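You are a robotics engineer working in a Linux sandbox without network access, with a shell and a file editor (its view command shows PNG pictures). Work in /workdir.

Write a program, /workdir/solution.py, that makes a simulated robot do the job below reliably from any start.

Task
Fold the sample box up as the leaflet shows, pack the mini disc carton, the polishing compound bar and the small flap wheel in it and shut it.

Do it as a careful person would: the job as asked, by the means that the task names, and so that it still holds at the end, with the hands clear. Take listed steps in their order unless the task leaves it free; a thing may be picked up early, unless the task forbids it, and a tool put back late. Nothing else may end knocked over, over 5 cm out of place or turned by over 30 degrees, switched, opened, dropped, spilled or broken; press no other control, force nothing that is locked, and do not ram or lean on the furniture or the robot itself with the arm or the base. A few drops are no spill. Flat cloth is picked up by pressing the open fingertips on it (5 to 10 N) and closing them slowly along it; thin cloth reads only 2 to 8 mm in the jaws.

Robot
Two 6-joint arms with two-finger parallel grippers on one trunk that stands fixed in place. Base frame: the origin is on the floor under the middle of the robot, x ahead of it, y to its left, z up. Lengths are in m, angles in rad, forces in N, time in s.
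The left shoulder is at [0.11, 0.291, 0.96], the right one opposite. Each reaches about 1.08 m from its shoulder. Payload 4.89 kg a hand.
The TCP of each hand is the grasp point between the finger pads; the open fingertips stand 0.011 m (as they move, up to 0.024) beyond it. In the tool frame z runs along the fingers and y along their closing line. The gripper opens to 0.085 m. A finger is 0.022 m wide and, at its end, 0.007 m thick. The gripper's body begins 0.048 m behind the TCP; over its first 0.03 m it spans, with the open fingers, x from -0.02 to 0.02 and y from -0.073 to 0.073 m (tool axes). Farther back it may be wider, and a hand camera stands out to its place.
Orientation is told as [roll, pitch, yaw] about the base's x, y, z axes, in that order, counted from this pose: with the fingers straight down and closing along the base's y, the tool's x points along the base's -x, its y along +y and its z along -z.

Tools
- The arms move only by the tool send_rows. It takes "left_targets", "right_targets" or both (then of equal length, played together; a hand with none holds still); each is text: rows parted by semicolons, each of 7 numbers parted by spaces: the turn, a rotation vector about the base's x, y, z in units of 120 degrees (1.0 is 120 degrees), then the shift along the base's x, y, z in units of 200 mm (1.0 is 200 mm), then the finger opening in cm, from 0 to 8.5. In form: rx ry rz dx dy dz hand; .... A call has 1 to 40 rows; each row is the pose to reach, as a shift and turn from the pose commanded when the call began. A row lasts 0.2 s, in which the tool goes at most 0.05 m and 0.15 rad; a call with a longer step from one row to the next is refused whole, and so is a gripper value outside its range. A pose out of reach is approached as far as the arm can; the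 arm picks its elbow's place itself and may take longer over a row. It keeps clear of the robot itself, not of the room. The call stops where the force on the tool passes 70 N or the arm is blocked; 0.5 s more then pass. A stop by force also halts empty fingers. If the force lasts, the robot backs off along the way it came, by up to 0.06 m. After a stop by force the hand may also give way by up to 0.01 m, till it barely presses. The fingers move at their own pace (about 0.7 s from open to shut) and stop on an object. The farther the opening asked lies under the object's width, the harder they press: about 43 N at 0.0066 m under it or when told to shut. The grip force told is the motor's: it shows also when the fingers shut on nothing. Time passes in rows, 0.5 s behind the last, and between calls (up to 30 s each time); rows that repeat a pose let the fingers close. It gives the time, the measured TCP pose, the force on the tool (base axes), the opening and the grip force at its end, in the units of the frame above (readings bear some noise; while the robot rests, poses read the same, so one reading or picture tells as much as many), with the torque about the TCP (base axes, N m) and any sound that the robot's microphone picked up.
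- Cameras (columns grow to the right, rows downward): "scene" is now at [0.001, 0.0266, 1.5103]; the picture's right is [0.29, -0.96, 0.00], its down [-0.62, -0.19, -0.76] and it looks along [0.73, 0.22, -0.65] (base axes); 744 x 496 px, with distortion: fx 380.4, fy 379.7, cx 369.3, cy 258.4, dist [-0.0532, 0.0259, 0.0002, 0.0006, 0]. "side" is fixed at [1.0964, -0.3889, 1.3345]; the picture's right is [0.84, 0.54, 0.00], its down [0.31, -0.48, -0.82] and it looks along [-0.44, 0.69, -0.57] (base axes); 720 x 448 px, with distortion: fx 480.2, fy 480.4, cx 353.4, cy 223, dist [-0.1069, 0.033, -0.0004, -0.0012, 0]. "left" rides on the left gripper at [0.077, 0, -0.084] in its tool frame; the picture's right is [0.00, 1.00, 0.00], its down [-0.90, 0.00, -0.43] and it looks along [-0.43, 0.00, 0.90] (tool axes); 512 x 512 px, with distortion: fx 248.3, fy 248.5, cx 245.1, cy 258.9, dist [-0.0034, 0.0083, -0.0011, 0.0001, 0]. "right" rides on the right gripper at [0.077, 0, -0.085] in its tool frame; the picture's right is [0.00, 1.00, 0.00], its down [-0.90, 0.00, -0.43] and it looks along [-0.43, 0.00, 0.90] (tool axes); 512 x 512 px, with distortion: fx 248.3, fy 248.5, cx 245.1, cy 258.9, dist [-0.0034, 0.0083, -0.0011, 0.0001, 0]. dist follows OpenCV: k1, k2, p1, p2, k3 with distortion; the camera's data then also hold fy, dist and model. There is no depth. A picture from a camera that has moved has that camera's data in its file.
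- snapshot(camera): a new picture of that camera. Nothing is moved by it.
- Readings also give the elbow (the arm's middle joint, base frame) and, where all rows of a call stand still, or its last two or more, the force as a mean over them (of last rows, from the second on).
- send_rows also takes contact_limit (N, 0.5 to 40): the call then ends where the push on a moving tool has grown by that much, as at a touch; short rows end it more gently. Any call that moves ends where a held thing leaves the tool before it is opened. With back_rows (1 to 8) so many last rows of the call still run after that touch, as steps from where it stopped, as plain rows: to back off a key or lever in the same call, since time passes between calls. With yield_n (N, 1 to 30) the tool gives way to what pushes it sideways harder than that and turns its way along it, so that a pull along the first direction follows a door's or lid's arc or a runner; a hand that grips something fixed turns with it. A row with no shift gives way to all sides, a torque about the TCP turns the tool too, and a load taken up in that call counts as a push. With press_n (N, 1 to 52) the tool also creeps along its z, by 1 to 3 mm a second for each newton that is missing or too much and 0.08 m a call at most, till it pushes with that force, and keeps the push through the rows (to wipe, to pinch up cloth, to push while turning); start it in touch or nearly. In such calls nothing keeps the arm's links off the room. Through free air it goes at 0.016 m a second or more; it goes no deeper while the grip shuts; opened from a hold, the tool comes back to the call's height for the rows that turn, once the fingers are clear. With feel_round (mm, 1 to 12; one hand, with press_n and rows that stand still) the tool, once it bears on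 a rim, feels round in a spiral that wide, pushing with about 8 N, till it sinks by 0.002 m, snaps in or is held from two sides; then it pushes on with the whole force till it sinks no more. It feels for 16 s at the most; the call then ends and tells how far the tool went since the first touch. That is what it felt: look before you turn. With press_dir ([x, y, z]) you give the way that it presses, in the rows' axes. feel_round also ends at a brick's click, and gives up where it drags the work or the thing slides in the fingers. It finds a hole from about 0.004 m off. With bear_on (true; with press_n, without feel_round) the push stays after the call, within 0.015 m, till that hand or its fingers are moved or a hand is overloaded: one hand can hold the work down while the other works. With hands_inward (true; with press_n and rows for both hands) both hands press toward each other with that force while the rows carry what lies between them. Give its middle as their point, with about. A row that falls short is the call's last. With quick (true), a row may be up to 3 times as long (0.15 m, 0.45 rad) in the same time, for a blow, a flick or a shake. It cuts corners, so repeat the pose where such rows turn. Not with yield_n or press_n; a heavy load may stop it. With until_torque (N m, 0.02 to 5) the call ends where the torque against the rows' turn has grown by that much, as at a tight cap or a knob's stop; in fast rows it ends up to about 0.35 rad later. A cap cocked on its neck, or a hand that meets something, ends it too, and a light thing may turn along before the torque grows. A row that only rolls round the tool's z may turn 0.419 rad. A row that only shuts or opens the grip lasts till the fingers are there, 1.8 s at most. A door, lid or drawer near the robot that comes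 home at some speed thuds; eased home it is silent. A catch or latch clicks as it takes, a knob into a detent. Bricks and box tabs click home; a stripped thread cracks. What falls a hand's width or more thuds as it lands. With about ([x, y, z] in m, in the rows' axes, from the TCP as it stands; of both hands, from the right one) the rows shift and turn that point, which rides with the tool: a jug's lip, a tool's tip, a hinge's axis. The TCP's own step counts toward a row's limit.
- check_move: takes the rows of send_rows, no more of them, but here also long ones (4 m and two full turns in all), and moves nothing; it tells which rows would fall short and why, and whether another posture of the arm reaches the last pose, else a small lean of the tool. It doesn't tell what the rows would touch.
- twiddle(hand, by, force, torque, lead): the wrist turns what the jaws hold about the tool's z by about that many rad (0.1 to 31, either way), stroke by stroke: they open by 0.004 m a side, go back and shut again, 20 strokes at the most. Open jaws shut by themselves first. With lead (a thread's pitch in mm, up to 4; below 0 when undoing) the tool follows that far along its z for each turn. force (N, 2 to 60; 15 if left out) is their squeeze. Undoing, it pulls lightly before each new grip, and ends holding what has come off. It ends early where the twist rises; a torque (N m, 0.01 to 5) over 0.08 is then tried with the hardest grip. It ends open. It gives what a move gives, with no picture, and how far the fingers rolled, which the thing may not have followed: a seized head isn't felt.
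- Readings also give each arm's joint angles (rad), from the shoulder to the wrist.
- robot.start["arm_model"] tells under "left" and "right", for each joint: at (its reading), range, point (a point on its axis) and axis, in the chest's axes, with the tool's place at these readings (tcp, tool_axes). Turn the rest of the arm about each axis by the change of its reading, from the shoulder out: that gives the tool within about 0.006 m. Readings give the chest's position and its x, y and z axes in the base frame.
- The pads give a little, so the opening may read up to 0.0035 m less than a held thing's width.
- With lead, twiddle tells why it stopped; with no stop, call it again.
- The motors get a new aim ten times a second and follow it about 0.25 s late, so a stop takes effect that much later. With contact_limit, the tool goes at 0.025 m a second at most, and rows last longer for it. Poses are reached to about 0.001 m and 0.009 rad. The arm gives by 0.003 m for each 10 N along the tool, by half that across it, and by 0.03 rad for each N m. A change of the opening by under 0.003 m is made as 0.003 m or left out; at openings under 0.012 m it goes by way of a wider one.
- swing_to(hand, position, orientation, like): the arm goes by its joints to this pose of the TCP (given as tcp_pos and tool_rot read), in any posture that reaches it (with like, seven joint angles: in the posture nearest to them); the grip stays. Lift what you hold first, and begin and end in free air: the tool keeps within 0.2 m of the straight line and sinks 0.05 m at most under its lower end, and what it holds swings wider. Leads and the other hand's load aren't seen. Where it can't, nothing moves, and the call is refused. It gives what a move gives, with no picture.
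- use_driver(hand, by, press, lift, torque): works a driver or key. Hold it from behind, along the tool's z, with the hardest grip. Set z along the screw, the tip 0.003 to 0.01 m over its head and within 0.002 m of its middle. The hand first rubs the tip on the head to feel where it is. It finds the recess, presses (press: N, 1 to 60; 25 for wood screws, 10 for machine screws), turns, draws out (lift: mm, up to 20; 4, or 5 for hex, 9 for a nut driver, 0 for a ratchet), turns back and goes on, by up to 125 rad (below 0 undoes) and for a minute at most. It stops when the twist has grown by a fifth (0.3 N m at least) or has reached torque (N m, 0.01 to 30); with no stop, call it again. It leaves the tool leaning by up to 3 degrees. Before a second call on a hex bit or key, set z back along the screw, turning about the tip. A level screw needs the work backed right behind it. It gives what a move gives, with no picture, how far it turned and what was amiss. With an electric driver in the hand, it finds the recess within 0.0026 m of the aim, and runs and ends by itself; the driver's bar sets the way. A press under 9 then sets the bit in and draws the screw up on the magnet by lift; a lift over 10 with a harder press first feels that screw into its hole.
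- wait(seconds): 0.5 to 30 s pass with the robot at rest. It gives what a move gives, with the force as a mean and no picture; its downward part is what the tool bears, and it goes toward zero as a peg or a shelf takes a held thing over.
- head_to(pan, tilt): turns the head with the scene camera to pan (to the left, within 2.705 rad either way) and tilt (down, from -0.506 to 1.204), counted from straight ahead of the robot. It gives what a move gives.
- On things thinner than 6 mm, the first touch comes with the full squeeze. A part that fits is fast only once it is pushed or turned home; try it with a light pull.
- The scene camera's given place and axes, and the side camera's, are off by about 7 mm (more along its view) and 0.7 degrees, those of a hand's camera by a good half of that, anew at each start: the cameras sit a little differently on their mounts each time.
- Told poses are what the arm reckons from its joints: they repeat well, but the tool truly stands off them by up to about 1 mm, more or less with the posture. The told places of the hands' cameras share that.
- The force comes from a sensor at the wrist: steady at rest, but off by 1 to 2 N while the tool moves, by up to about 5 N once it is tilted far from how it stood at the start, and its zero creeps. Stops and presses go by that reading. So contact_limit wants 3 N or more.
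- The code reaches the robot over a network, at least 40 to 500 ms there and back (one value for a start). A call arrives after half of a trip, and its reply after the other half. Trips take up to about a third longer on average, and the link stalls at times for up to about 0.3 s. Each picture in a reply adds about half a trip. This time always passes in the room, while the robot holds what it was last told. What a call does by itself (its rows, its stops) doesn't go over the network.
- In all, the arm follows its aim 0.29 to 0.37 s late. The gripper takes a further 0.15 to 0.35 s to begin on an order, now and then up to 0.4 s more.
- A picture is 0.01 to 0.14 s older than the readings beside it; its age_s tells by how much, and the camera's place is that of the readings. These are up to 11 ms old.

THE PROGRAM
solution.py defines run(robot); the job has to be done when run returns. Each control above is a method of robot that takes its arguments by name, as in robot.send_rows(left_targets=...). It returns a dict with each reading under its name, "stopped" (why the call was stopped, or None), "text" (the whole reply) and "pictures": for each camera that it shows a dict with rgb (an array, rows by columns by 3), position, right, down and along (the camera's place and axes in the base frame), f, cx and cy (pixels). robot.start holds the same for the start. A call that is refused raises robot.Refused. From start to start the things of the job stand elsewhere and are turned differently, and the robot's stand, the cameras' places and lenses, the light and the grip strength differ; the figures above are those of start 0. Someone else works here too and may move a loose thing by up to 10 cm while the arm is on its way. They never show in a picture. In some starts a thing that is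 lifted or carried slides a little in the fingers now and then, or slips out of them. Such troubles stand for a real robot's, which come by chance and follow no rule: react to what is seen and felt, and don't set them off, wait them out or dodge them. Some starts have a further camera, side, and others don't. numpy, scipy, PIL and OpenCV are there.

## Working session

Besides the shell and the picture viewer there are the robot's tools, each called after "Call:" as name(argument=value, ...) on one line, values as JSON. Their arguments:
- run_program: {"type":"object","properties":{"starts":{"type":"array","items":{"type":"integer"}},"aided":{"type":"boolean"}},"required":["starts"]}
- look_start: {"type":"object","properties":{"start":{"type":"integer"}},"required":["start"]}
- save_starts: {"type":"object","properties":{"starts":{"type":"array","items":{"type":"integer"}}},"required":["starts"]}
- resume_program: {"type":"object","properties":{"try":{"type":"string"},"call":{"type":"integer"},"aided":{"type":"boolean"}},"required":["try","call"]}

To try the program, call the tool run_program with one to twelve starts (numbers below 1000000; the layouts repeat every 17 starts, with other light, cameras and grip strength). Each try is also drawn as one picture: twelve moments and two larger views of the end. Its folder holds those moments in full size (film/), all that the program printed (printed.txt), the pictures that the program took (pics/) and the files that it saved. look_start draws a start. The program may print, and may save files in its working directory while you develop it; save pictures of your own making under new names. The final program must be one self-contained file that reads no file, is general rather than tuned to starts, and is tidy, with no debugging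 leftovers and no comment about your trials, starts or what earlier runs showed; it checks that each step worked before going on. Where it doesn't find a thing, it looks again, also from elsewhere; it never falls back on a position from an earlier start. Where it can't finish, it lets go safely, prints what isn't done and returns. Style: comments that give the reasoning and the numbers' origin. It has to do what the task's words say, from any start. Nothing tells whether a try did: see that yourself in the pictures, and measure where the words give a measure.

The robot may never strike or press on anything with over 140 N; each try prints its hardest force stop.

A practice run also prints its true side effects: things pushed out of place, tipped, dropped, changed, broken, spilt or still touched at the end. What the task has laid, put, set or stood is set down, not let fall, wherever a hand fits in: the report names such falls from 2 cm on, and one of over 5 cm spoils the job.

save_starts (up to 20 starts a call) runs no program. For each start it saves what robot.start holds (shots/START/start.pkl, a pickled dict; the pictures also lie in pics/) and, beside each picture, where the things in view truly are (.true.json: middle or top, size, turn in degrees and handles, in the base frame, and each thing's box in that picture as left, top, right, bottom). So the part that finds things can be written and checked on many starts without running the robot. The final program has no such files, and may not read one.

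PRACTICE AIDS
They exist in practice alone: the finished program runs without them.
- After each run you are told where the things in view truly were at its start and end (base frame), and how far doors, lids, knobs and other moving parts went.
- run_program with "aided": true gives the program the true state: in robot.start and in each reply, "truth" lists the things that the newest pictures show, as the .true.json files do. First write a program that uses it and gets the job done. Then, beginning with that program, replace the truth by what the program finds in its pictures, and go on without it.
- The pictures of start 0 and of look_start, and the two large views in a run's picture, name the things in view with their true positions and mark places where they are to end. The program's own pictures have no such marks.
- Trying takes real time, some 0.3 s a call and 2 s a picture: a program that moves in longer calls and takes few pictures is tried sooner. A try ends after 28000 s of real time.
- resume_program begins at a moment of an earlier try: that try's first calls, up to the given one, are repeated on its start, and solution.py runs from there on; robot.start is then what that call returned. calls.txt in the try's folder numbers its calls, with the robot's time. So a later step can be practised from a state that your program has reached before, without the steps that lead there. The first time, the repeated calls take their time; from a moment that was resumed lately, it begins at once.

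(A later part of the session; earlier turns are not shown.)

```bash
cd /workdir; cat lib.py; cat fold.py
```

```text
import numpy as np, cv2, pickle, json
from scipy.spatial.transform import Rotation as Rot, Slerp
R0=np.diag([-1.,1.,-1.])
def rpy2R(r): return Rot.from_euler('xyz',r).as_matrix()@R0
def R2rpy(R): return Rot.from_matrix(R@R0).as_euler('xyz')
def rx(a): return Rot.from_rotvec([a,0,0]).as_matrix()
def ry(a): return Rot.from_rotvec([0,a,0]).as_matrix()
def rz(a): return Rot.from_rotvec([0,0,a]).as_matrix()
D=np.radians
def ang(A,B): return np.linalg.norm(Rot.from_matrix(A@B.T).as_rotvec())
class Bot:
    def __init__(s,robot):
        s.r=robot; s.last=robot.start; s.p={}; s.R={}; s.g={}
        for h in('left','right'):
            s.sync(h); s.g[h]=min(0.085,s.last[h+'_grip_width'])
    def sync(s,h):
        s.p[h]=np.array(s.last[h+'_tcp_pos']); s.R[h]=rpy2R(s.last[h+'_tool_rot'])
    def rows(s,h,poses):
        out=[]
        for p,R,g in poses:
            rv=Rot.from_matrix(R@s.R[h].T).as_rotvec()/D(120); d=(p-s.p[h])/0.2
            out.append(' '.join('%.5f'%v for v in (*rv,*d))+' %.3f'%(g*100))
        return '; '.join(out)
    def line(s,a,b,step=0.04,astep=0.13,n=None):
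        p0,Ra,g0=a; p1,Rb,g1=b
        if n is None: n=int(max(1,np.ceil(np.linalg.norm(p1-p0)/step),np.ceil(ang(Ra,Rb)/astep)))
        rv=Rot.from_matrix(Rb@Ra.T).as_rotvec()
        return [(p0+(p1-p0)*k/n,Rot.from_rotvec(rv*k/n).as_matrix()@Ra,g1) for k in range(1,n+1)]
    def cur(s,h): return (s.p[h],s.R[h],s.g[h])
    def play(s,paths,**kw):
        n=max(len(v) for v in paths.values())
        paths={h:v+[v[-1]]*(n-len(v)) for h,v in paths.items()}
        for i in range(0,n,40):
            a={h+'_targets':s.rows(h,v[i:i+40]) for h,v in paths.items()}
            s.last=s.r.send_rows(**a,**kw)
            for h,v in paths.items():
                s.p[h],s.R[h],s.g[h]=v[min(i+39,n-1)]
            short=[k for k in s.last if 'out of reach' in k]
            if short:
                print('SHORT',short[0][:10],s.last[short[0]])
                for h in paths: s.sync(h)
                break
            if s.last['stopped']:
                'as was asked' in s.last['stopped'] or print('STOPPED',s.last['stopped'][:150])
                for h in paths: s.sync(h)
                break
        return s.last
    def path(s,h,wps,step=0.04,astep=0.13):
        a=s.cur(h); out=[]
        for w in wps:
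            b=(np.array(w[0],float) if w[0] is not None else a[0], w[1] if len(w)>1 and w[1] is not None else a[1], w[2] if len(w)>2 and w[2] is not None else a[2])
            out+=s.line(a,b,step,astep); a=b
        return out
    def go(s,h,*wps,step=0.04,astep=0.13,**kw):
        return s.play({h:s.path(h,wps,step,astep)},**kw)
    def snap(s,cam):
        r=s.r.snapshot(camera=cam); s.lastsnap=r
        return r['pictures'][cam]
    def show(s,h,tag=''):
        l=s.last
        print(tag,h,'t',l['t'],'p',l[h+'_tcp_pos'],'err',np.round((np.array(l[h+'_tcp_pos'])-s.p[h])*1000,1),'aerr',round(ang(rpy2R(l[h+'_tool_rot']),s.R[h]),3),'F',l[h+'_contact_force'],'w',l[h+'_grip_width'],'gf',l[h+'_gripper_force'],l['stopped'])

HIDE=[]
PIV={'left lid wing':(-87,219.2),'right lid wing':(87,219.2),'lid':(0,137.7),'lid flap':(0,300.5),'back wall':(0,86.5),'left side':(-91.5,0),'right side':(91.5,0),'front wall':(0,-86.5),'wall top':(0,-137.7),'inner wall':(0,-144.3),'left back ear':(-117.7,83),'right back ear':(117.7,83),'left front ear':(-117.7,-83),'right front ear':(117.7,-83)}
def truth(r): return {t['name'].replace('sample box ',''):t for t in r.get('truth',[])}
def angles(r): return {n:t['now'] for n,t in truth(r).items() if 'now' in t}
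def short(r):
    T=truth(r); b=T.get('sample box',{})
    return str(b.get('centre'))+' yaw %s tilt %s '%(b.get('yaw'),b.get('tilt'))+' '.join('%s=%.0f'%(''.join(w[0] for w in n.split()) if n!='lid' else 'lid',a) for n,a in sorted(angles(r).items()) if abs(a)>1.5 and not any(k in n for k in HIDE))
def flatpose(r):
    T=truth(r); A=[(0,0)];B=[T['sample box']['centre'][:2]]
    for n,v in PIV.items():
        if n in T and all(abs(x)<1 for x in angles(r).values()) or n in T and n in('back wall','left side','right side','front wall'):
            A.append(np.array(v)/1000);B.append(T[n]['pivot'][:2])
    A=np.array(A);B=np.array(B);a=A-A.mean(0);bb=B-B.mean(0)
    y=np.arctan2((a[:,0]*bb[:,1]-a[:,1]*bb[:,0]).sum(),(a*bb).sum())
    c=B.mean(0)-rz(y)[:2,:2]@A.mean(0)
    return np.r_[c,0.74],y
def reach(g): return 0.011+np.sqrt(0.0575**2-(g/2-0.0055)**2)-0.044
import numpy as np
from lib import *
import kin
L,Rr='left','right'
def orient(cam,lx=0,ly=0):
    up=np.array([np.tan(D(lx)),np.tan(D(ly)),1.]); up/=np.linalg.norm(up)
    ax=np.cross([0,0,1.],up); s=np.linalg.norm(ax)
    T=Rot.from_rotvec(ax/s*np.arcsin(s)).as_matrix() if s>1e-9 else np.eye(3)
    return T@rz(D(cam-180))@R0
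def V(*a): return np.array(a,float)
class Job(Bot):
    def __init__(s,robot):
        super().__init__(robot); s.verbose=True
    def frame(s,c,yaw): s.c=np.array(c,float); s.yaw=yaw; s.B=rz(yaw)
    def locate(s):
        T=truth(s.last); A=[];Bp=[]
        for n,v in PIV.items():
            if n in T and (n in('back wall','left side','right side','front wall') or 'lid' in n and all(abs(T[k]['now'])<2 for k in('back wall','lid') if k in T)): A.append(v);Bp.append(T[n]['pivot'][:2])
        A.append((0,0));Bp.append(T['sample box']['centre'][:2])
        A=np.array(A)/1000;Bp=np.array(Bp);a=A-A.mean(0);bb=Bp-Bp.mean(0)
        y=np.arctan2((a[:,0]*bb[:,1]-a[:,1]*bb[:,0]).sum(),(a*bb).sum())
        s.frame(np.r_[Bp.mean(0)-rz(y)[:2,:2]@A.mean(0),0.74],y)
    def look(s,cam='side'):
        s.snap(cam); s.last={**s.last,'truth':s.lastsnap['truth']}; s.locate()
    def W(s,v): return s.c+s.B@np.asarray(v,float)/1000
    def tip(s,v,O,g=0.0,side=0,back=0):
        R=s.B@O
        return (s.W(v)-R@np.array([0,side*g/2,reach(g)-back/1000]),R,g)
    def corner(s,v,O,side):
        C=np.array([O@V(a,b,0) for a in(-11,11) for b in(-6.5,6.5)])
        return s.tip(V(*v)-V(0,side*(side*C[:,1]).max(),C[:,2].min()),O)
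    def ball(s,v,O): return s.tip(v,O,back=12.5)
    def where(s,h):
        return s.B.T@(s.p[h]+s.R[h][:,2]*reach(s.g[h])-s.c)*1000
    def rep(s,h,tag):
        print('#%d'%getattr(s,'calls',0),tag,'e',np.round(s.B.T@(np.array(s.last[h+'_tcp_pos'])-s.p[h])*1000,1),'F',np.round(s.B.T@s.last[h+'_contact_force'],1),short(s.last).replace(' yaw',' ').replace(', 0.741]',']').replace(' tilt 0',''),[l for l in s.last['text'].split('\n') if 'sound' in l or 'heard' in l or 'click' in l] or '')
    def up(s,h,z=150):
        s.go(h,(s.p[h]+V(0,0,max(0.02,z/1000-s.where(h)[2]/1000)),)); s.sync(h)
    def park(s,h):
        s.up(h)
        y=0.33 if h==L else -0.33
        s.go(h,((0.5,y+(s.c[1] if h==L else 0)*0.7,1.0),R0))
    def standby(s,*hands):
        for h in hands:
            if s.where(h)[2]<140: s.up(h)
        s.play({h:s.path(h,[s.tip((-20,270,200),orient(135,0,10)) if h==L else s.tip((-110,-250,200),orient(210,-15,-10))]) for h in hands})
    def touch(s,h,x,y,O):
        s.go(h,s.tip((x,y,150),O),s.tip((x,y,18),O))
        s.go(h,s.tip((x,y,-5),O),contact_limit=5,step=0.002)
    def drag(s,c,yaw,G=None):
        G=G or {L:(0,250,orient(150,0,10)),Rr:(-30,-115,orient(210,-15,-10))}
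        for h in G: s.touch(h,*G[h])
        s.last=s.r.send_rows(**{h+'_targets':';'.join(['0 0 0 0 0 0 0']*5) for h in G},press_n=15,press_dir=[0,0,-1])
        for h in G: s.sync(h); s.rep(h,'press')
        a={h:s.where(h) for h in G}; c0,y0=s.c.copy(),s.yaw; P={h:[] for h in G}
        n=int(max(np.linalg.norm(c-c0)/0.012,abs(yaw-y0)/0.03))+1
        for k in range(1,n+1):
            s.frame(c0+(c-c0)*k/n,y0+(yaw-y0)*k/n)
            for h in G: P[h].append(s.tip(a[h],G[h][2]))
        s.play(P,press_n=15,press_dir=[0,0,-1])
        for h in G: s.sync(h); s.rep(h,'drag')
        s.play({h:s.path(h,[(s.p[h]+V(0,0,0.1),)]) for h in G})
    def hold(s,h,x,y,O,n=30):
        s.go(h,s.tip((x,y,150),O),s.tip((x,y,18),O))
        s.go(h,s.tip((x,y,-5),O),contact_limit=5,step=0.002)
        s.last=s.r.send_rows(**{h+'_targets':';'.join(['0 0 0 0 0 0 0']*10)},press_n=n,bear_on=True,press_dir=[0,0,-1]); s.sync(h)
    def press(s,h,n,d,rows=6,**kw):
        s.last=s.r.send_rows(**{h+'_targets':';'.join(['0 0 0 0 0 0 %.2f'%(s.g[h]*100)]*rows)},press_n=n,press_dir=[float(x) for x in d],**kw); s.sync(h)
    def lift(s,h,H,u,w,O,push=16,to=50,free=False,shrink=2,n=5,half=6.5):
        H=V(*H,0);u=V(*u,0); Z=V(0,0,1)
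        P=lambda r,z: s.tip(H+u*(r+half)+Z*z,O)
        s.go(h,P(w+6,120),P(w+6,12))
        if free: s.go(h,P(w+6,-5 if free is True else free),step=0.005)
        else: s.go(h,P(w+6,-5),contact_limit=4,step=0.001)
        z0=s.where(h)[2]
        s.press(h,push,-s.B@u,10); F=s.B.T@s.last[h+'_contact_force']
        r=(s.where(h)-H)@u-half
        s.go(h,*[P(r-w+(w-shrink*a/to)*np.cos(D(a)),z0+(w-3-shrink*a/to)*np.sin(D(a))) for a in np.linspace(0,to,n+1)[1:]],step=0.045); s.rep(h,'lift r=%.1f z0=%.1f F0=%s'%(r,z0,F.round(1)))
        s.go(h,P(w*np.cos(D(to))+14,w*np.sin(D(to))+2),P(w+12,w*np.sin(D(to))+2),step=0.025); s.sync(h)
    def arc(s,H,u,r,a,O):
        H=V(*H,1.4);u=V(*u,0); Z=V(0,0,1); a=D(a)
        v=H+(u*np.cos(a)+Z*np.sin(a))*r+(u*np.sin(a)-Z*np.cos(a))*14.4
        v[2]=max(v[2],12.5+2+11*abs(O[2,0]))
        return s.ball(v,O)
    def over(s,h,H,u,w,O,a0,a1,dwell=8,O2=None,H2=None):
        r=w-9; O2=O if O2 is None else O2; H2=H if H2 is None else H2
        p0=s.arc(H2,u,w+8,a0,O2)
        s.go(h,(p0[0]+s.B@V(*u,0)*0.005,p0[1]))
        s.go(h,*[s.arc(H2,u,r,a,O2) for a in list(np.arange(a0+15,a1,8))+[a1]],step=0.012)
        s.last=s.r.wait(seconds=dwell); s.rep(h,'over')
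        s.go(h,*[s.arc(H2,u,r,a,O2) for a in np.arange(a1,80,-10)],step=0.015)
        s.up(h,110); s.rep(h,'rest')
    def ear(s,h,sx,sy,O,to=150,dwell=8):
        d=V(0,sy,0); n=V(-sx,0,0); H=V(sx*91.5,sy*83,0)
        def P(a,r=42,off=14.4,up=0):
            a=D(a); return s.ball(H+(d*np.cos(a)+n*np.sin(a))*r+(d*np.sin(a)-n*np.cos(a))*off+V(0,0,36+up),O)
        s.go(h,P(-35,off=22,up=80),P(-35,off=22))
        s.go(h,*[P(a) for a in range(-30,to+1,10)],step=0.012)
        s.last=s.r.wait(seconds=dwell)
        s.go(h,*[P(a) for a in range(to,69,-10)],step=0.015)
        s.go(h,P(70,up=80)); s.rep(h,'rest')
class Count:
    def __init__(s,r): s.r=r; s.start=r.start; s.Refused=r.Refused; s.job=None
    def __getattr__(s,n):
        f=getattr(s.r,n)
        def g(**k):
            s.job.calls=getattr(s.job,'calls',0)+1
            return f(**k)
        return g
def make(robot):
    c=Count(robot); j=Job(c); c.job=j; return j
```

```bash
cd /workdir; cat stages.py; cat solution.py
```

```text
from fold import *
def place(j,edge):
    for k in range(3):
        c=V(edge+0.103,0.12,0.74)
        if np.linalg.norm(c-j.c)<0.012 and abs(j.yaw)<D(3): break
        j.drag(c+(c-j.c)*0.1,-j.yaw*0.1); j.locate()
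    j.standby(L,Rr); j.look()
def sides(j,held=False):
    if not held: j.hold(L,52,0,orient(70,20,22),35)
    j.locate()
    j.lift(Rr,(-91.5,10),(-1,0),51.5,orient(270,-15,0),free=True,push=12)
    j.over(Rr,(-91.5,10),(-1,0),51.5,orient(270,-15,0),15,168)
    j.standby(Rr); j.standby(L); j.look()
    j.hold(Rr,-26,-5,orient(183,-24,-12),35); j.locate()
    j.lift(L,(91.5,5),(1,0),51.5,orient(90))
    j.over(L,(91.5,5),(1,0),51.5,orient(90),15,162,O2=orient(90,5,12),H2=(91.5,25))
    j.standby(L); j.up(Rr); j.look()
def ears(j):
    j.hold(Rr,-24,-5,orient(180,-30,-3),25); j.locate()
    j.ear(L,1,1,orient(150,0,10)); j.up(L); j.locate()
    j.ear(L,1,-1,orient(75,2,3)); j.standby(L); j.up(Rr); j.look()
    j.hold(Rr,-10,-55,orient(165,-18,-25),25); j.locate()
    j.ear(L,-1,1,orient(180,0,10))
    j.standby(L); j.standby(Rr); j.look()
    j.hold(L,0,32,orient(180,0,26),35); j.locate()
    j.ear(Rr,-1,-1,orient(185,-12,-12)); j.up(Rr)
def front(j,lean=-18):
    j.locate(); O=orient(180,lean,0); h=Rr; dz=11*abs(np.sin(D(lean)))
    j.lift(h,(0,-141),(0,-1),53,O,push=14,to=50,n=5); j.rep(h,'rest')
    B=lambda y,z: j.tip((0,y,z+dz),O)
    j.go(h,B(-215,40),B(-215,1.5),B(-199,1.5),step=0.015)
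    j.go(h,*[B(-86.5-100*np.cos(D(e))-12.5,100*np.sin(D(e))-16) for e in(12,20,28,36,44)],B(-130,58),step=0.015); j.rep(h,'-130')
    for w in((-100,59),(-85,59),(-72,58),(-62,54),(-58,46),(-56,36)):
        j.go(h,B(*w),step=0.005); j.rep(h,str(w))
    j.last=j.r.wait(seconds=6); j.rep(h,'dwell'); j.snap('side')
    j.go(h,B(-56,56),B(-60,75),B(-90,100),B(-130,115),B(-160,130),step=0.015); j.rep(h,'rest')
def tuck(j,lean=-18):
    h=Rr; O0=orient(180,lean,0)
    def A(y,z,t,g):     # inner edge of the outer finger's tip
        return j.tip((0,y+g/2*np.cos(D(t)),z+g/2*np.sin(D(t))),rx(D(t))@O0,g/1000)
    j.go(h,A(-190,90,50,85),A(-165,55,50,85)); j.go(h,A(-120,28,50,85),step=0.01); j.rep(h,'in'); j.snap('side')
    for k,w in enumerate([(-100,30,50,70),(-88,32,48,60),(-88,35,30,50),(-88,35,15,42),(-88,28,0,33),(-88,18,0,20),(-88,10,0,13)]):
        j.go(h,A(*w),step=0.006,astep=0.06); j.rep(h,'%s w%.0f'%(w,j.last['right_grip_width']*1000))
        if k in(1,3,4): j.snap('side')
    j.go(h,*[A(-83.2,8,0,0)]*4); j.rep(h,'shut'); print(j.last['right_grip_width'])
    j.go(h,*[A(-98.2,10,0,30)]*4); j.up(h); j.rep(h,'up'); j.snap('side')
def front(j,lean=-18):
    j.locate(); O=orient(180,lean,0); h=Rr; dz=11*abs(np.sin(D(lean)))
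    j.lift(h,(0,-86.5),(0,-1),107.5,O,push=16,to=55,n=8,shrink=2); j.rep(h,'rest')
    B=lambda y,z: j.tip((0,y-6.5,z+dz),O)      # leading, lowest corner of the tip
    j.go(h,B(-200,60),B(-200,25),step=0.015)
    j.go(h,*[B(-86.5-106*np.cos(D(e)),106*np.sin(D(e))-16) for e in(24,32,40,48,56,64,72,80)],step=0.015); j.rep(h,'80')
    for w in((-92,84),(-88,64),(-82,64),(-76,63),(-72,59),(-70,54),(-70,48),(-71,43)):
        j.go(h,B(*w),step=0.004); j.rep(h,str(w))
    j.last=j.r.wait(seconds=6); j.rep(h,'dwell'); j.snap('side')
def front(j,lean=-18):
    j.locate(); O=orient(180,lean,0); h=Rr; dz=11*abs(np.sin(D(lean)))
    j.lift(h,(0,-141),(0,-1),53,O,push=14,to=50,n=5); j.rep(h,'rest')
    B=lambda y,z: j.tip((0,y-6.5,z+dz),O)      # leading, lowest corner of the tip
    j.go(h,B(-208,40),B(-208,1.5),B(-192,1.5),step=0.015)
    j.go(h,*[B(-86.5-103*np.cos(D(e)),103*np.sin(D(e))-11) for e in(8,14,20,26,32,40,48,56,64,72,80)],step=0.015); j.rep(h,'80')
    for w in((-88,88),(-78,79),(-72,73),(-67,68),(-64,62),(-62,56),(-61,50),(-60,44),(-58,38)):
        j.go(h,B(*w),step=0.004); j.rep(h,str(w))
    j.last=j.r.wait(seconds=6); j.rep(h,'dwell'); j.snap('side')
def front(j,lean=-15):
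    j.locate(); O=orient(270,lean,0); O2=orient(270,lean,8); h=Rr
    j.lift(h,(0,-141),(0,-1),53,O,push=14,to=50,n=5,half=11); j.rep(h,'rest')
    B=lambda y,z: j.corner((0,y,z),O,1)      # leading, lowest corner of the tip
    T=lambda y,z: j.corner((0,y,z),O2,-1)
    j.go(h,B(-208,40),B(-208,1.5),B(-192,1.5),step=0.015)
    j.go(h,*[B(-86.5-103*np.cos(D(e)),103*np.sin(D(e))-11) for e in(8,14,20,26,32,40,48,56,64,72,80)],step=0.015); j.rep(h,'80')
    for w in((-88,88),(-78,79),(-72,73),(-67,68),(-63,62),(-58,56),(-54,50),(-50,44)):
        j.go(h,B(*w),step=0.004); j.rep(h,str(w))
    for w in((-62,37),(-54,27),(-54,17),(-58,9),(-63,6),(-68,7),(-73,8),(-78,9),(-83,10)):
        j.go(h,T(*w),step=0.004); j.rep(h,str(w))
    j.snap('side')
    j.go(h,T(-60,20),T(-50,80),step=0.01); j.rep(h,'off'); j.snap('side')
def wings(j,flap=166):
    j.hold(Rr,-12,205,orient(180,-33,-18),30); j.locate()
    j.lift(L,(87,235),(1,0),42,orient(90))
    j.over(L,(87,235),(1,0),42,orient(90),15,168,O2=orient(90,5,12))
    j.standby(L); j.up(Rr); j.look()
    j.hold(Rr,-10,178,orient(176,-33,-15),30); j.locate()
    j.lift(L,(-87,255),(-1,0),42,orient(90,-16,24),free=-3,push=12)
    j.over(L,(-87,255),(-1,0),42,orient(90,-16,24),15,168)
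    j.up(L); j.locate()
    j.lift(L,(0,300.5),(0,1),42.5,orient(180,0,0))
    j.over(L,(0,300.5),(0,1),42.5,orient(180,0,0),15,flap,O2=orient(180,0,10))
    j.standby(L); j.standby(Rr); j.look(); j.snap('scene')
def nwing(j):
    j.hold(Rr,-10,178,orient(176,-33,-15),30); j.locate()
    j.lift(L,(-87,262),(-1,0),42,orient(90,-10,0),free=-2,push=14)
    j.over(L,(-87,262),(-1,0),42,orient(90,-10,0),15,168,O2=orient(90,-16,24),H2=(-87,252))
    j.standby(L); j.standby(Rr); j.look(); j.snap('scene')
def holdfront(j,n=20):
    O=orient(270,-15,-15); h=Rr
    j.go(h,j.corner((0,-83,130),O,1),j.corner((0,-83,62),O,1)); j.go(h,j.corner((0,-83,40),O,1),contact_limit=5,step=0.002)
    j.press(h,n,V(0,0,-1),10,bear_on=True); j.rep(h,'holdfront %s'%j.where(h).round(1))
def lidpt(j,b,a,r=140):
    g=D(b+a); v=V(0,86.5+51.2*np.cos(D(b))+r*np.cos(g)+14.4*np.sin(g),1.35+51.2*np.sin(D(b))+r*np.sin(g)-14.4*np.cos(g))
    return j.ball(v,orient(180,0,np.interp(b+a,[60,120],[35,10])))
def shut(j):
    holdfront(j); j.locate(); h=L
    j.lift(h,(0,86.5),(0,1),215.5,orient(90),push=12,to=45,n=12,shrink=5,half=11); j.rep(h,'rest')
    j.go(h,j.ball((0,335,100),orient(180,0,35)),j.ball((0,330,25),orient(180,0,35)),lidpt(j,8,6),step=0.02)
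    j.go(h,*[lidpt(j,b,14) for b in range(10,91,10)],step=0.02); j.rep(h,'up')
    for a in(30,45,55,62,68,72,76,80,84,88,92):
        j.go(h,lidpt(j,90,a),step=0.01); j.rep(h,str(a))
        if a in(55,76): j.snap('side')
    j.last=j.r.wait(seconds=8); j.rep(h,'dwell')
    j.go(h,lidpt(j,90,80),step=0.005); j.rep(h,'80')
    j.up(h,200); j.rep(h,'off'); j.snap('side')
def flappose(j,b,a,f,g):
    H=V(0,86.5+51.2*np.cos(D(b))+162.8*np.cos(D(b+a)),1.35+51.2*np.sin(D(b))+162.8*np.sin(D(b+a)))
    t=b+a+f; up=V(0,np.cos(D(t)),np.sin(D(t)))
    return (j.W(H+up*38),j.B@rx(D(t-90))@orient(180),g)
def shut(j):
    holdfront(j); j.locate(); h=L
    p=flappose(j,0,0,96,0.03)
    j.go(h,(p[0]+V(0,0,0.08),p[1],0.03),p,step=0.03); j.go(h,flappose(j,0,0,96,0)); j.rep(h,'pinch %s'%j.last['left_grip_width'])
    j.go(h,*[flappose(j,b,min(b*2,10),96-b*0.35,0) for b in range(5,51,5)],step=0.03); j.rep(h,'raised')
    p=flappose(j,50,10,96-17.5,0.03); j.go(h,p); j.go(h,(p[0]-p[1][:,2]*0.04,)); j.rep(h,'rest')
    j.go(h,j.ball((0,335,200),orient(180,0,10)),j.ball((0,335,100),orient(180,0,35)),j.ball((0,320,35),orient(180,0,35)),lidpt(j,12,6),step=0.03)
    j.go(h,*[lidpt(j,b,14) for b in range(20,91,10)],step=0.02); j.rep(h,'up')
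    for a in(30,45,55,62,68,72,76,80,84,88,92):
        j.go(h,lidpt(j,90,a),step=0.01); j.rep(h,str(a))
        if a in(55,76): j.snap('side')
    j.last=j.r.wait(seconds=8); j.rep(h,'dwell')
    j.go(h,lidpt(j,90,80),step=0.005); j.rep(h,'80')
    j.up(h,200); j.rep(h,'off'); j.snap('side')
import sys; sys.path.insert(0,'/workdir')
from stages import *
def run(robot):
    j=make(robot); j.look(); HIDE.extend(['front ear','side','inner','front','top']); j.g[L]=j.g[Rr]=0
    shut(j)
```

View /workdir/start0/pics/000_scene.png

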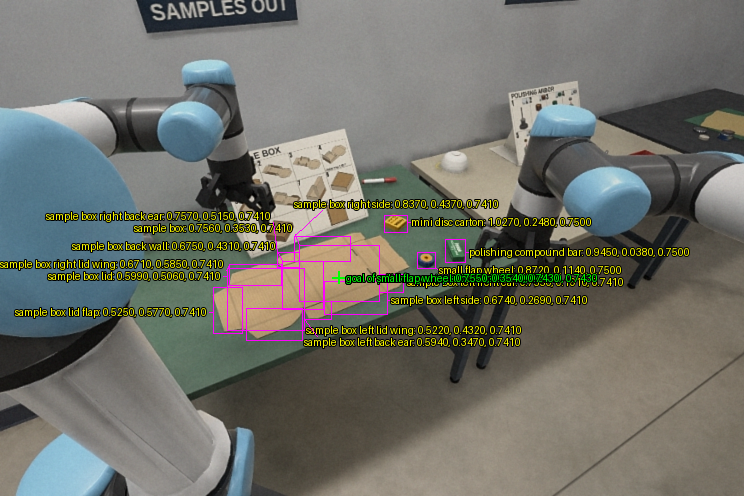

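```bash
cd /workdir; ls runs; ls runs/043_start13 runs/043_start13/pics runs/043_start13/film; cat runs/043_start13/printed.txt | tail -30; cat kin.py; cat geo.py; cat opt.py
```

```text
002_start3
003_start3
004_start13
005_start13
006_start13
007_start13
008_start13
009_start13
010_start13
011_start13
012_start13
013_start13
014_start13
015_start13
016_start13
017_start13
018_start13
019_start13
020_start13
021_start13
022_start13
023_start13
024_start13
025_start13
026_start13
027_start13
028_start13
029_start13
030_start13
031_start13
032_start13
033_start13
034_start13
035_start13
036_start13
037_start13
038_start13
039_start13
040_start13
041_start13
042_start13
043_start13
runs/043_start13:
calls.txt
film
film.png
pics
printed.txt
solution.py

runs/043_start13/film:
00_572s.png
01_572s.png
02_572s.png
03_572s.png
04_572s.png
05_572s.png
06_604s.png
07_604s.png
08_604s.png
09_604s.png
10_627s.png
11_627s.png

runs/043_start13/pics:
289_scene.json
289_scene.png
290_side.json
290_side.png
305_side.json
305_side.png
310_side.json
310_side.png
318_side.json
318_side.png
#4 holdfront [  0.6 -93.8  51.3] e [0. 0. 0.] F [-3.1 -1.3 20.5] [0.668, 0.11, 0.742]  -5.0 lbe=90 llw=96 lf=98 rbe=87 
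#6 pinch 0.0028 e [-0.5  0.2  0.7] F [-2.7  0.4  4.6] [0.668, 0.11, 0.742]  -5.0 lbe=90 llw=96 lf=96 rlw=99 
#7 raised e [-0.5  0.4 -0.4] F [-0.5  2.9  0.1] [0.668, 0.11, 0.742]  -5.0 bw=46 lbe=90 llw=96 lid=15 lf=78 rlw=99 
#9 rest e [-0.3 -0.2 -0.4] F [-1.7  1.3 -0.5] [0.669, 0.11]  -5.0 bw=8 lbe=90 llw=96 lid=-3 rbe=88 rlw=99 
#11 up e [-0.  -0.3 -0.6] F [ 0.6 -0.6  0.6] [0.669, 0.108]  -5.0 bw=7 lbe=90 llw=96 lid=-3 rbe=88 rlw=99 
#12 30 e [-0.5 -0.  -1.1] F [-0.  -0.6  0.6] [0.669, 0.108]  -5.0 bw=7 lbe=90 llw=96 lid=-3 rbe=88 rlw=99 
#13 45 e [-0.4  0.1 -0.6] F [ 0.4 -0.3  0.7] [0.669, 0.108]  -5.0 bw=7 lbe=90 llw=96 lid=-3 rbe=88 rlw=99 
#14 55 e [-0.4  0.4  0.3] F [ 0.4 -0.2  0.7] [0.669, 0.108]  -5.0 bw=7 lbe=90 llw=96 lid=-3 rbe=88 rlw=99 
#16 62 e [-0.2  0.3  0.3] F [-0.6 -0.2  0.7] [0.669, 0.108]  -5.0 bw=7 lbe=90 llw=96 lid=-3 rbe=88 rlw=99 
#17 68 e [-0.7  1.  -0.1] F [ 0.1 -0.7  1.1] [0.669, 0.108]  -5.0 bw=7 lbe=90 llw=96 lid=-3 rbe=88 rlw=99 
#18 72 e [-0.3  0.6  0. ] F [ 0.5 -0.4  1. ] [0.669, 0.108]  -5.0 bw=7 lbe=90 llw=96 lid=-3 rbe=88 rlw=99 
#19 76 e [-0.1  0.8  0.8] F [ 1.3 -0.2  1.5] [0.669, 0.108]  -5.0 bw=7 lbe=90 llw=96 lid=-3 rbe=88 rlw=99 
#21 80 e [0.3 0.7 0.6] F [ 1.5 -0.4  2. ] [0.669, 0.108]  -5.0 bw=7 lbe=90 llw=96 lid=-3 rbe=88 rlw=99 
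#22 84 e [-0.4  0.8  1.2] F [2.5 0.1 2.3] [0.669, 0.108]  -5.0 bw=7 lbe=90 llw=96 lid=-3 rbe=88 rlw=99 
#23 88 e [-0.6  0.7  0. ] F [ 0.2 -0.3  0.5] [0.669, 0.108]  -5.0 bw=7 lbe=90 llw=96 lid=-3 rbe=88 rlw=99 
#24 92 e [-0.2  0.5  0.5] F [ 0.5 -0.3  1. ] [0.669, 0.108]  -5.0 bw=7 lbe=90 llw=96 lid=-3 rbe=88 rlw=99 
#25 dwell e [-0.2  0.6  0.3] F [0.3 0.  1.1] [0.669, 0.108]  -5.0 bw=7 lbe=90 llw=96 lid=-3 rbe=88 rlw=99 
#26 80 e [ 0.2  1.  -0.2] F [ 1.8 -0.7 -0.8] [0.669, 0.108]  -5.0 bw=7 lbe=90 llw=96 lid=-3 rbe=88 rlw=99 
#27 off e [0. 0. 0.] F [ 0.4 -0.4  0.2] [0.669, 0.109]  -5.0 bw=7 lbe=90 llw=96 lid=-3 rbe=88 rlw=99 
import numpy as np
from lib import *
BASE={'left':np.array([0.06,0.42,0.96]),'right':np.array([0.06,-0.42,0.96])}
A2,A3,D4,D5,D6=0.425,0.3922,0.1333,0.0997,0.142
def ik(h,p,R):
    """returns dict: stretch (m left), points, q6"""
    s=1 if h=='left' else -1
    z=R[:,2]; w=p-D6*z-0.1*z*0; w=p-(D6+0.0996)*z if False else p-0.242*z
    v=w-BASE[h]; r=np.hypot(v[0],v[1]); a=np.arctan2(v[1],v[0])+s*np.arcsin(min(1,D4/r))
    e=np.array([np.cos(a),np.sin(a),0]); n=np.array([-np.sin(a),np.cos(a),0])
    k=np.cross(z,n); k/=np.linalg.norm(k)   # wrist1 -> wrist2
    w1=w-D5*k
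    d=w1-BASE[h]; u,zz=d@e,d[2]; L=np.hypot(u,zz)
    Lc=min(L,A2+A3-1e-6)
    b=np.arctan2(zz,u)+np.arccos((A2**2+Lc**2-A3**2)/(2*A2*Lc))
    el=BASE[h]+A2*(np.cos(b)*e+np.array([0,0,np.sin(b)]))
    q6=np.arctan2(-R[:,0]@np.cross(z,k),-R[:,0]@k)
    return dict(slack=A2+A3-L,w2=w,w1=w1,f=w1+s*D4*n,el=el,n=s*n,k=k,q6=q6,sh=BASE[h])
def capsules(h,p,R,g=0):
    j=ik(h,p,R); z=R[:,2]; x=R[:,0]; y=R[:,1]; n=j['n']
    wy=0.055+0.15*g
    C=[(p+z*0.012,p-z*0.02,0.014+g/2),(p-z*0.065+y*wy,p-z*0.065-y*wy,0.016),(p-z*0.03,p-z*0.07,0.025+g/2),
       (p-z*0.09,j['w2']-z*0.02,0.042),(p-z*0.095+x*0.078,p-z*0.095-x*0.045,0.026),
       (j['w2'],j['w1'],0.045),(j['w1']-n*0.02,j['f']+n*0.02,0.046),(j['f'],j['el'],0.045),
       (j['el']+n*0.02,j['el']-n*0.16,0.062),(j['el']-n*0.137,j['sh']-n*0.137,0.056)]
    return C,j
NAMES='tip knuckle link body cam w2 w1 fore elbow upper'.split()
def segd(a,b,c,d):
    t=np.linspace(0,1,12)[:,None]; P=a+(b-a)*t; v=d-c
    s=np.clip((P-c)@v/(v@v),0,1)[:,None]
    return np.linalg.norm(P-c-s*v,axis=1).min()
def clearance(l,r):
    CL,_=capsules('left',*l); CR,_=capsules('right',*r)
    return min((segd(a,b,c,d)-r1-r2,NAMES[i],NAMES[j]) for i,(a,b,r1) in enumerate(CL) for j,(c,d,r2) in enumerate(CR))
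if __name__=='__main__':
    for h,p,r,q,el in [('left',[0.5376,0.4616,1.0468],[-0.002,0,0.004],-0.368,[0.044,0.4059,1.3851]),('right',[0.5558,-0.0731,1.0278],[0.002,0,0],0.386,[0.1601,-0.3721,1.37]),('left',[0.8779,-0.1586,0.9991],[-0.003,-0.613,-0.002],0.468,[0.4059,0.197,1.067]),('left',[0.8793,-0.07,1.0003],[0,-0.607,-0.002],0.387,[0.3741,0.256,1.1951])]:
        j=ik(h,np.array(p),rpy2R(r)); print(j['slack'],j['q6'],q,j['el'],el,j['w2'],j['w1'])
    import pickle
    m=pickle.load(open('shots/0/start.pkl','rb'))['arm_model']
    for h in m:
        P=np.array(m[h]['point']);A=np.array(m[h]['axis'])
        def dist(i,j):
            c=np.cross(A[i],A[j]); d=P[j]-P[i]
            return abs(d@c)/np.linalg.norm(c) if np.linalg.norm(c)>0.1 else np.linalg.norm(np.cross(d,A[i]))
        print(dist(1,3),dist(3,4),dist(4,6),(P[6]-P[0])@A[1],m[h]['tcp'][2]-P[5][2])
import numpy as np
from lib import *
import kin
from fold import orient,V
# name: parent, hinge point, outward direction, outline
def rect(x0,x1,y0,y1): return [(x0,y0),(x1,y0),(x1,y1),(x0,y1)]
P={'base':(None,None,None,rect(-91.5,91.5,-86.5,86.5)),
 'front':('base',(0,-86.5),(0,-1),rect(-92.5,92.5,-137.7,-86.5)),
 'top':('front',(0,-137.7),(0,-1),rect(-91,91,-144.3,-137.7)),
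 'inner':('top',(0,-144.3),(0,-1),rect(-88,88,-195,-144.3)),
 'back':('base',(0,86.5),(0,1),rect(-91,91,86.5,137.7)),
 'lid':('back',(0,137.7),(0,1),rect(-87,87,137.7,300.5)),
 'flap':('lid',(0,300.5),(0,1),[(-82,300.5),(82,300.5),(70,343),(-70,343)])}
for s,n in((-1,'n'),(1,'f')):
    P[n+'side']=('base',(s*91.5,0),(s,0),rect(s*91.5,s*143,-83,83))
    P[n+'fe']=(n+'side',(0,-83),(0,-1),rect(s*94.5,s*141,-143,-83))
    P[n+'be']=(n+'side',(0,83),(0,1),rect(s*94.5,s*141,83,141))
    P[n+'wing']=('lid',(s*87,0),(s,0),[(s*87,143),(s*115,160),(s*129,190),(s*129,277),(s*87,293)])
def pose(n,A):
    par,h,u,_=P[n]
    if par is None: return np.eye(3),np.zeros(3)
    R,t=pose(par,A); k=np.cross([*u,0],[0,0,1.]); Q=Rot.from_rotvec(k*D(A.get(n,0))).as_matrix(); h=V(*h,1.4)
    return R@Q,R@(h-Q@h)+t
def outline(n,step=6):
    o=np.array(P[n][3],float); pts=[]
    for a,b in zip(o,np.roll(o,-1,0)):
        k=int(np.ceil(np.linalg.norm(b-a)/step)); pts+=[a+(b-a)*i/k for i in range(k)]
    pts=np.array(pts); c=pts.mean(0)
    pts=np.vstack([pts,c+(pts[::2]-c)*0.66,c+(pts[::4]-c)*0.33])
    return np.c_[pts,np.full(len(pts),1.4)]
OUT={n:outline(n) for n in P}
def cloud(A,skip=()):
    out=[];names=[]
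    for n in P:
        if n in skip: continue
        R,t=pose(n,A); out.append(OUT[n]@R.T+t); names+=[n]*len(OUT[n])
    return np.vstack(out),names
def boxes(g):
    # tool frame mm, lo/hi corners; g mm
    e=reach(g/1000)*1000; B=[]
    for s in(-1,1):
        y=sorted([s*g/2,s*(g/2+12.5)]); B.append((-11,y[0],e-42,11,y[1],e-5))
        y=sorted([s*g/2,s*(g/2+25-g*0.02)]); B.append((-14,y[0],e-55,14,y[1],e-42))
    B.append((-19,-(42+g*.39),-48,19,42+g*.39,e-55 if g<30 else -44))
    B.append((-19,-(63+g*.14),-90,19,63+g*.14,-48))
    B.append((-38,-38,-200,38,38,-80))
    B.append((38,-25,-120,97,25,-76))
    B.append((-57,-25,-126,-35,25,-76))
    return np.array(B,float)
BN='f1 k1 f2 k2 link knuck body cam sbox'.split()
def dist(pts,p,R,g):
    """pts, p in mm same frame"""
    q=(pts-p)@R; B=boxes(g)
    d=np.maximum(B[None,:,:3]-q[:,None],q[:,None]-B[None,:,3:])
    return np.linalg.norm(np.maximum(d,0),axis=2)+np.minimum(d.max(2),0)
def skin(p,R,g):
    B=boxes(g); t=np.array([(a,b,c) for a in(0,.5,1) for b in(0,.25,.5,.75,1) for c in(0,.33,.66,1)])
    return (B[:,None,:3]+t[None]*(B[:,3:]-B[:,:3])[:,None]).reshape(-1,3)@R.T+p
class Lay:
    def __init__(s,c,yaw): s.c=V(*c,0.74); s.B=rz(D(yaw))
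    def w(s,p,R): return s.c+s.B@p/1000,s.B@R
LAY={'near':Lay((0.575+.103,0.12),0),'far':Lay((0.65+.103,0.12),0),'hard':Lay(V(0.06,-0.42)+rz(D(45))[:2,:2]@V(0.872+.103,0.22),45)}
def tcp(tip,O,g=0,back=0): return V(*tip)-O[:,2]*(reach(g/1000)*1000-back)
def armclear(lay,a,b):
    (ha,pa,Ra,ga),(hb,pb,Rb,gb)=a,b
    CA,ja=kin.capsules(ha,*lay.w(pa,Ra),ga/1000); CB,jb=kin.capsules(hb,*lay.w(pb,Rb),gb/1000)
    d=min((kin.segd(a,b,c,d)-r1-r2,kin.NAMES[i],kin.NAMES[j]) for i,(a,b,r1) in enumerate(CA) for j,(c,d,r2) in enumerate(CB) if i>4 or j>4 or (i==3 and j==3))
    d1=dist(skin(pa,Ra,ga),pb,Rb,gb).min(); d2=dist(skin(pb,Rb,gb),pa,Ra,ga).min()
    return min((d[0]*1000,d[1]+'/'+d[2]),(min(d1,d2),'hands'))
def check(tag,worker,holder,skip=()):
    """worker: (hand,[(p,R,g,A)...]); holder (hand,p,R,g)"""
    h,W=worker; res=[]
    cw=min((lambda d,nm:(d.min(),BN[d.min(0).argmin()]+'/'+nm[d.min(1).argmin()]))(dist(c[0],p,R,g),c[1]) for p,R,g,A in W for c in [cloud(A,skip+('base',))])
    ch=min((lambda d,nm:(d.min(),BN[d.min(0).argmin()]+'/'+nm[d.min(1).argmin()]))(dist(c[0][c[0][:,2]>3],*holder[1:]),np.array(c[1])[c[0][:,2]>3]) for p,R,g,A in W for c in [cloud(A)] if (c[0][:,2]>3).any())
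    low=min(skin(p,R,g)[240:,2].min() for p,R,g in [w[:3] for w in W]+[holder[1:]])
    s='%s work %.0f %s hold %.0f %s low %.0f'%(tag,*cw,*ch,low)
    for n,lay in LAY.items():
        a=min(armclear(lay,(h,p,R,g),holder) for p,R,g,A in W)
        J=[kin.ik(h,*lay.w(p,R)) for p,R,g,A in W]; j=kin.ik(holder[0],*lay.w(*holder[1:3]))
        s+='\n    %s arms %.0f %s slackW %.0f slackH %.0f q6 %.1f %.1f'%(n,*a,1000*min(k['slack'] for k in J),1000*j['slack'],max(abs(k['q6']) for k in J),abs(j['q6']))
    print(s)
def arcpt(H,u,r,a):
    H=V(*H,1.4);u=V(*u,0); Z=V(0,0,1); a=D(a)
    v=H+(u*np.cos(a)+Z*np.sin(a))*r+(u*np.sin(a)-Z*np.cos(a))*14.4; v[2]=max(v[2],14)
    return v
def foldW(n,H,u,w,O,A,amax):
    W=[(tcp(V(*H,0)+V(*u,0)*(w+12),O),O,0,dict(A))]
    for a in(40,90,120,amax): W.append((tcp(arcpt(H,u,w-9,a),O,0,12.5),O,0,{**A,n:a}))
    return W
def earW(n,sx,sy,O,A,lean=0):
    k=V(sx*np.sin(D(lean)),0,np.cos(D(lean))); d=V(0,sy,0); nn=V(-sx*np.cos(D(lean)),0,np.sin(D(lean))); H=V(sx*91.5,sy*83,1.4); W=[]
    for a0 in(-25,45,90,120,150):
        a=D(a0); v=H+(d*np.cos(a)+nn*np.sin(a))*42+(d*np.sin(a)-nn*np.cos(a))*(14.4 if a0>0 else 30); v=v+k*(34-v[2])/k[2]
        W.append((tcp(v,O,0,12.5),O,0,{**A,n:a0}))
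    return W
def holder(h,x,y,O): return (h,tcp((x,y,5),O),O,0)
from geo import *
import sys
def segs(C): return np.array([c[0] for c in C]),np.array([c[1] for c in C]),np.array([c[2] for c in C])
T=np.linspace(0,1,8)[None,:,None,None]
MASK=np.array([[i>4 or j>4 or (i==3 and j==3) for j in range(10)] for i in range(10)])
def arms(CA,CB):
    a,b,r=segs(CA);c,d,q=segs(CB)
    Pp=a[:,None,None]+(b-a)[:,None,None]*T; v=d-c
    s=np.clip(((Pp-c)*v).sum(-1)/(v*v).sum(-1),0,1)
    return (np.linalg.norm(Pp-c-s[...,None]*v,axis=-1).min(1)-r[:,None]-q)[MASK].min()*1000
CC={}
def cl(A,skip):
    k=(tuple(sorted(A.items())),skip)
    if k not in CC:
        c,n=cloud(A,skip); CC[k]=c[c[:,2]>3][::2] if (c[:,2]>3).sum()>2 else np.array([[0,0,-500.]])
    return CC[k]
def terms(h,W,Hd,skip):
    t={}
    t['work']=min(dist(cl(A,()),p,R,g)[:,[1,3,4,5,6,7,8]].min()+4 for p,R,g,A in W)
    t['workf']=min(dist(cl(A,skip),p,R,g)[:,[0,2]].min()+6 for p,R,g,A in W)
    t['hold']=min(dist(cl(A,()),*Hd[1:]).min() for p,R,g,A in W)
    sk=skin(*Hd[1:])[::2]
    t['low']=min(skin(p,R,g)[240:,2].min() for p,R,g in [W[0][:3],Hd[1:]])
    t['hands']=min(min(dist(sk,p,R,g).min(),dist(skin(p,R,g)[::2],*Hd[1:]).min()) for p,R,g,A in W)-5
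    t['arms']=t['slackW']=t['slackH']=t['q6']=999
    for n,lay in LAY.items():
        CB,jb=kin.capsules(Hd[0],*lay.w(*Hd[1:3]),0)
        t['slackH']=min(t['slackH'],jb['slack']*1000); t['q6']=min(t['q6'],(2.8-abs(jb['q6']))*100+15)
        for p,R,g,A in W[::2]:
            CA,ja=kin.capsules(h,*lay.w(p,R),g/1000)
            t['arms']=min(t['arms'],arms(CA,CB)-10); t['slackW']=min(t['slackW'],ja['slack']*1000); t['q6']=min(t['q6'],(2.8-abs(ja['q6']))*100+15)
    return t
def search(tag,make,lo,hi,n=900,seed=0):
    rng=np.random.default_rng(seed); lo=np.array(lo,float); hi=np.array(hi,float)
    def f(x):
        t=terms(*make(x)); v=np.array(list(t.values())); return -np.log(np.exp(-np.minimum(v,60)/5).sum())*5,t
    X=[lo+(hi-lo)*rng.random(len(lo)) for _ in range(n//4)]; S=[f(x)[0] for x in X]
    for it in range(n*3//4):
        o=np.argsort(S)[::-1][:12]; a,b,c=rng.choice(o,3,replace=False)
        x=np.clip(X[a]+(X[b]-X[c])*0.6+(hi-lo)*0.04*rng.normal(size=len(lo)),lo,hi); X.append(x); S.append(f(x)[0])
    x=np.round(X[int(np.argmax(S))]); s,t=f(x)
    print(tag,x.astype(int).tolist(),'%.0f'%s,' '.join('%s %.0f'%kv for kv in t.items()),flush=True); return x
S={'nside':75,'fside':75}
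E4={**S,'nfe':88,'ffe':88,'nbe':88,'fbe':88}
TRAY={'nside':90,'fside':90,'front':90,'top':90,'inner':90,'nfe':90,'ffe':90,'nbe':88,'fbe':88}
HL=[-60,-65,100,-35,-35]; HH=[60,65,300,15,15]
def H(x,h='right'): return holder(h,x[0],x[1],orient(*x[2:5]))
JOBS={
'nside':(lambda x:('left',foldW('nside',(-91.5,x[1]+x[5]),(-1,0),51.5,orient(90,x[6],x[7]),{},135),H(x),('nside',)),[-60,-40,100,-35,-35,-20,-25,0],[60,40,300,15,15,35,0,25]),
'fside':(lambda x:('left',foldW('fside',(91.5,x[1]+x[5]),(1,0),51.5,orient(90,x[6],x[7]),{'nside':75},135),H(x),('fside',)),[-60,-40,100,-35,-35,-20,0,0],[60,40,300,15,15,35,15,25]),
'ffe':(lambda x:('left',earW('ffe',1,-1,orient(*x[5:8]),S),H(x),('ffe',)),HL+[30,-15,-15],HH+[230,20,20]),
'nfe':(lambda x:('left',earW('nfe',-1,-1,orient(*x[5:8]),S),H(x),('nfe',)),HL+[30,-15,-15],HH+[230,20,20]),
'nfeR':(lambda x:('right',earW('nfe',-1,-1,orient(*x[5:8]),S),H(x,'left'),('nfe',)),[-60,-65,30,-20,-10,100,-25,-25],[60,65,230,20,30,300,10,10]),
'fbe':(lambda x:('left',earW('fbe',1,1,orient(*x[5:8]),S),H(x),('fbe',)),HL+[30,-15,-15],HH+[230,20,20]),
'nbe':(lambda x:('left',earW('nbe',-1,1,orient(*x[5:8]),S),H(x),('nbe',)),HL+[30,-15,-15],HH+[230,20,20]),
'nwing':(lambda x:('left',foldW('nwing',(-87,x[5]),(-1,0),42,orient(90,x[6],x[7]),TRAY,165),H(x),('nwing',)),[-60,175,100,-35,-35,205,-25,0],[70,240,300,15,15,255,0,25]),
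'fwing':(lambda x:('left',foldW('fwing',(87,x[5]),(1,0),42,orient(90,x[6],x[7]),{**TRAY,'nwing':98},165),H(x),('fwing',)),[-60,175,100,-35,-35,205,0,0],[70,240,300,15,15,255,15,25]),
'flap':(lambda x:('left',foldW('flap',(x[5],300.5),(0,1),42.5,orient(180,x[6],x[7]),{**TRAY,'nwing':98,'fwing':98},170),H(x),('flap',)),[-60,185,100,-35,-35,-30,-15,0],[70,240,300,15,15,30,15,20]),
}
if __name__=='__main__':
    for k in sys.argv[1:]: search(k,*JOBS[k])
```

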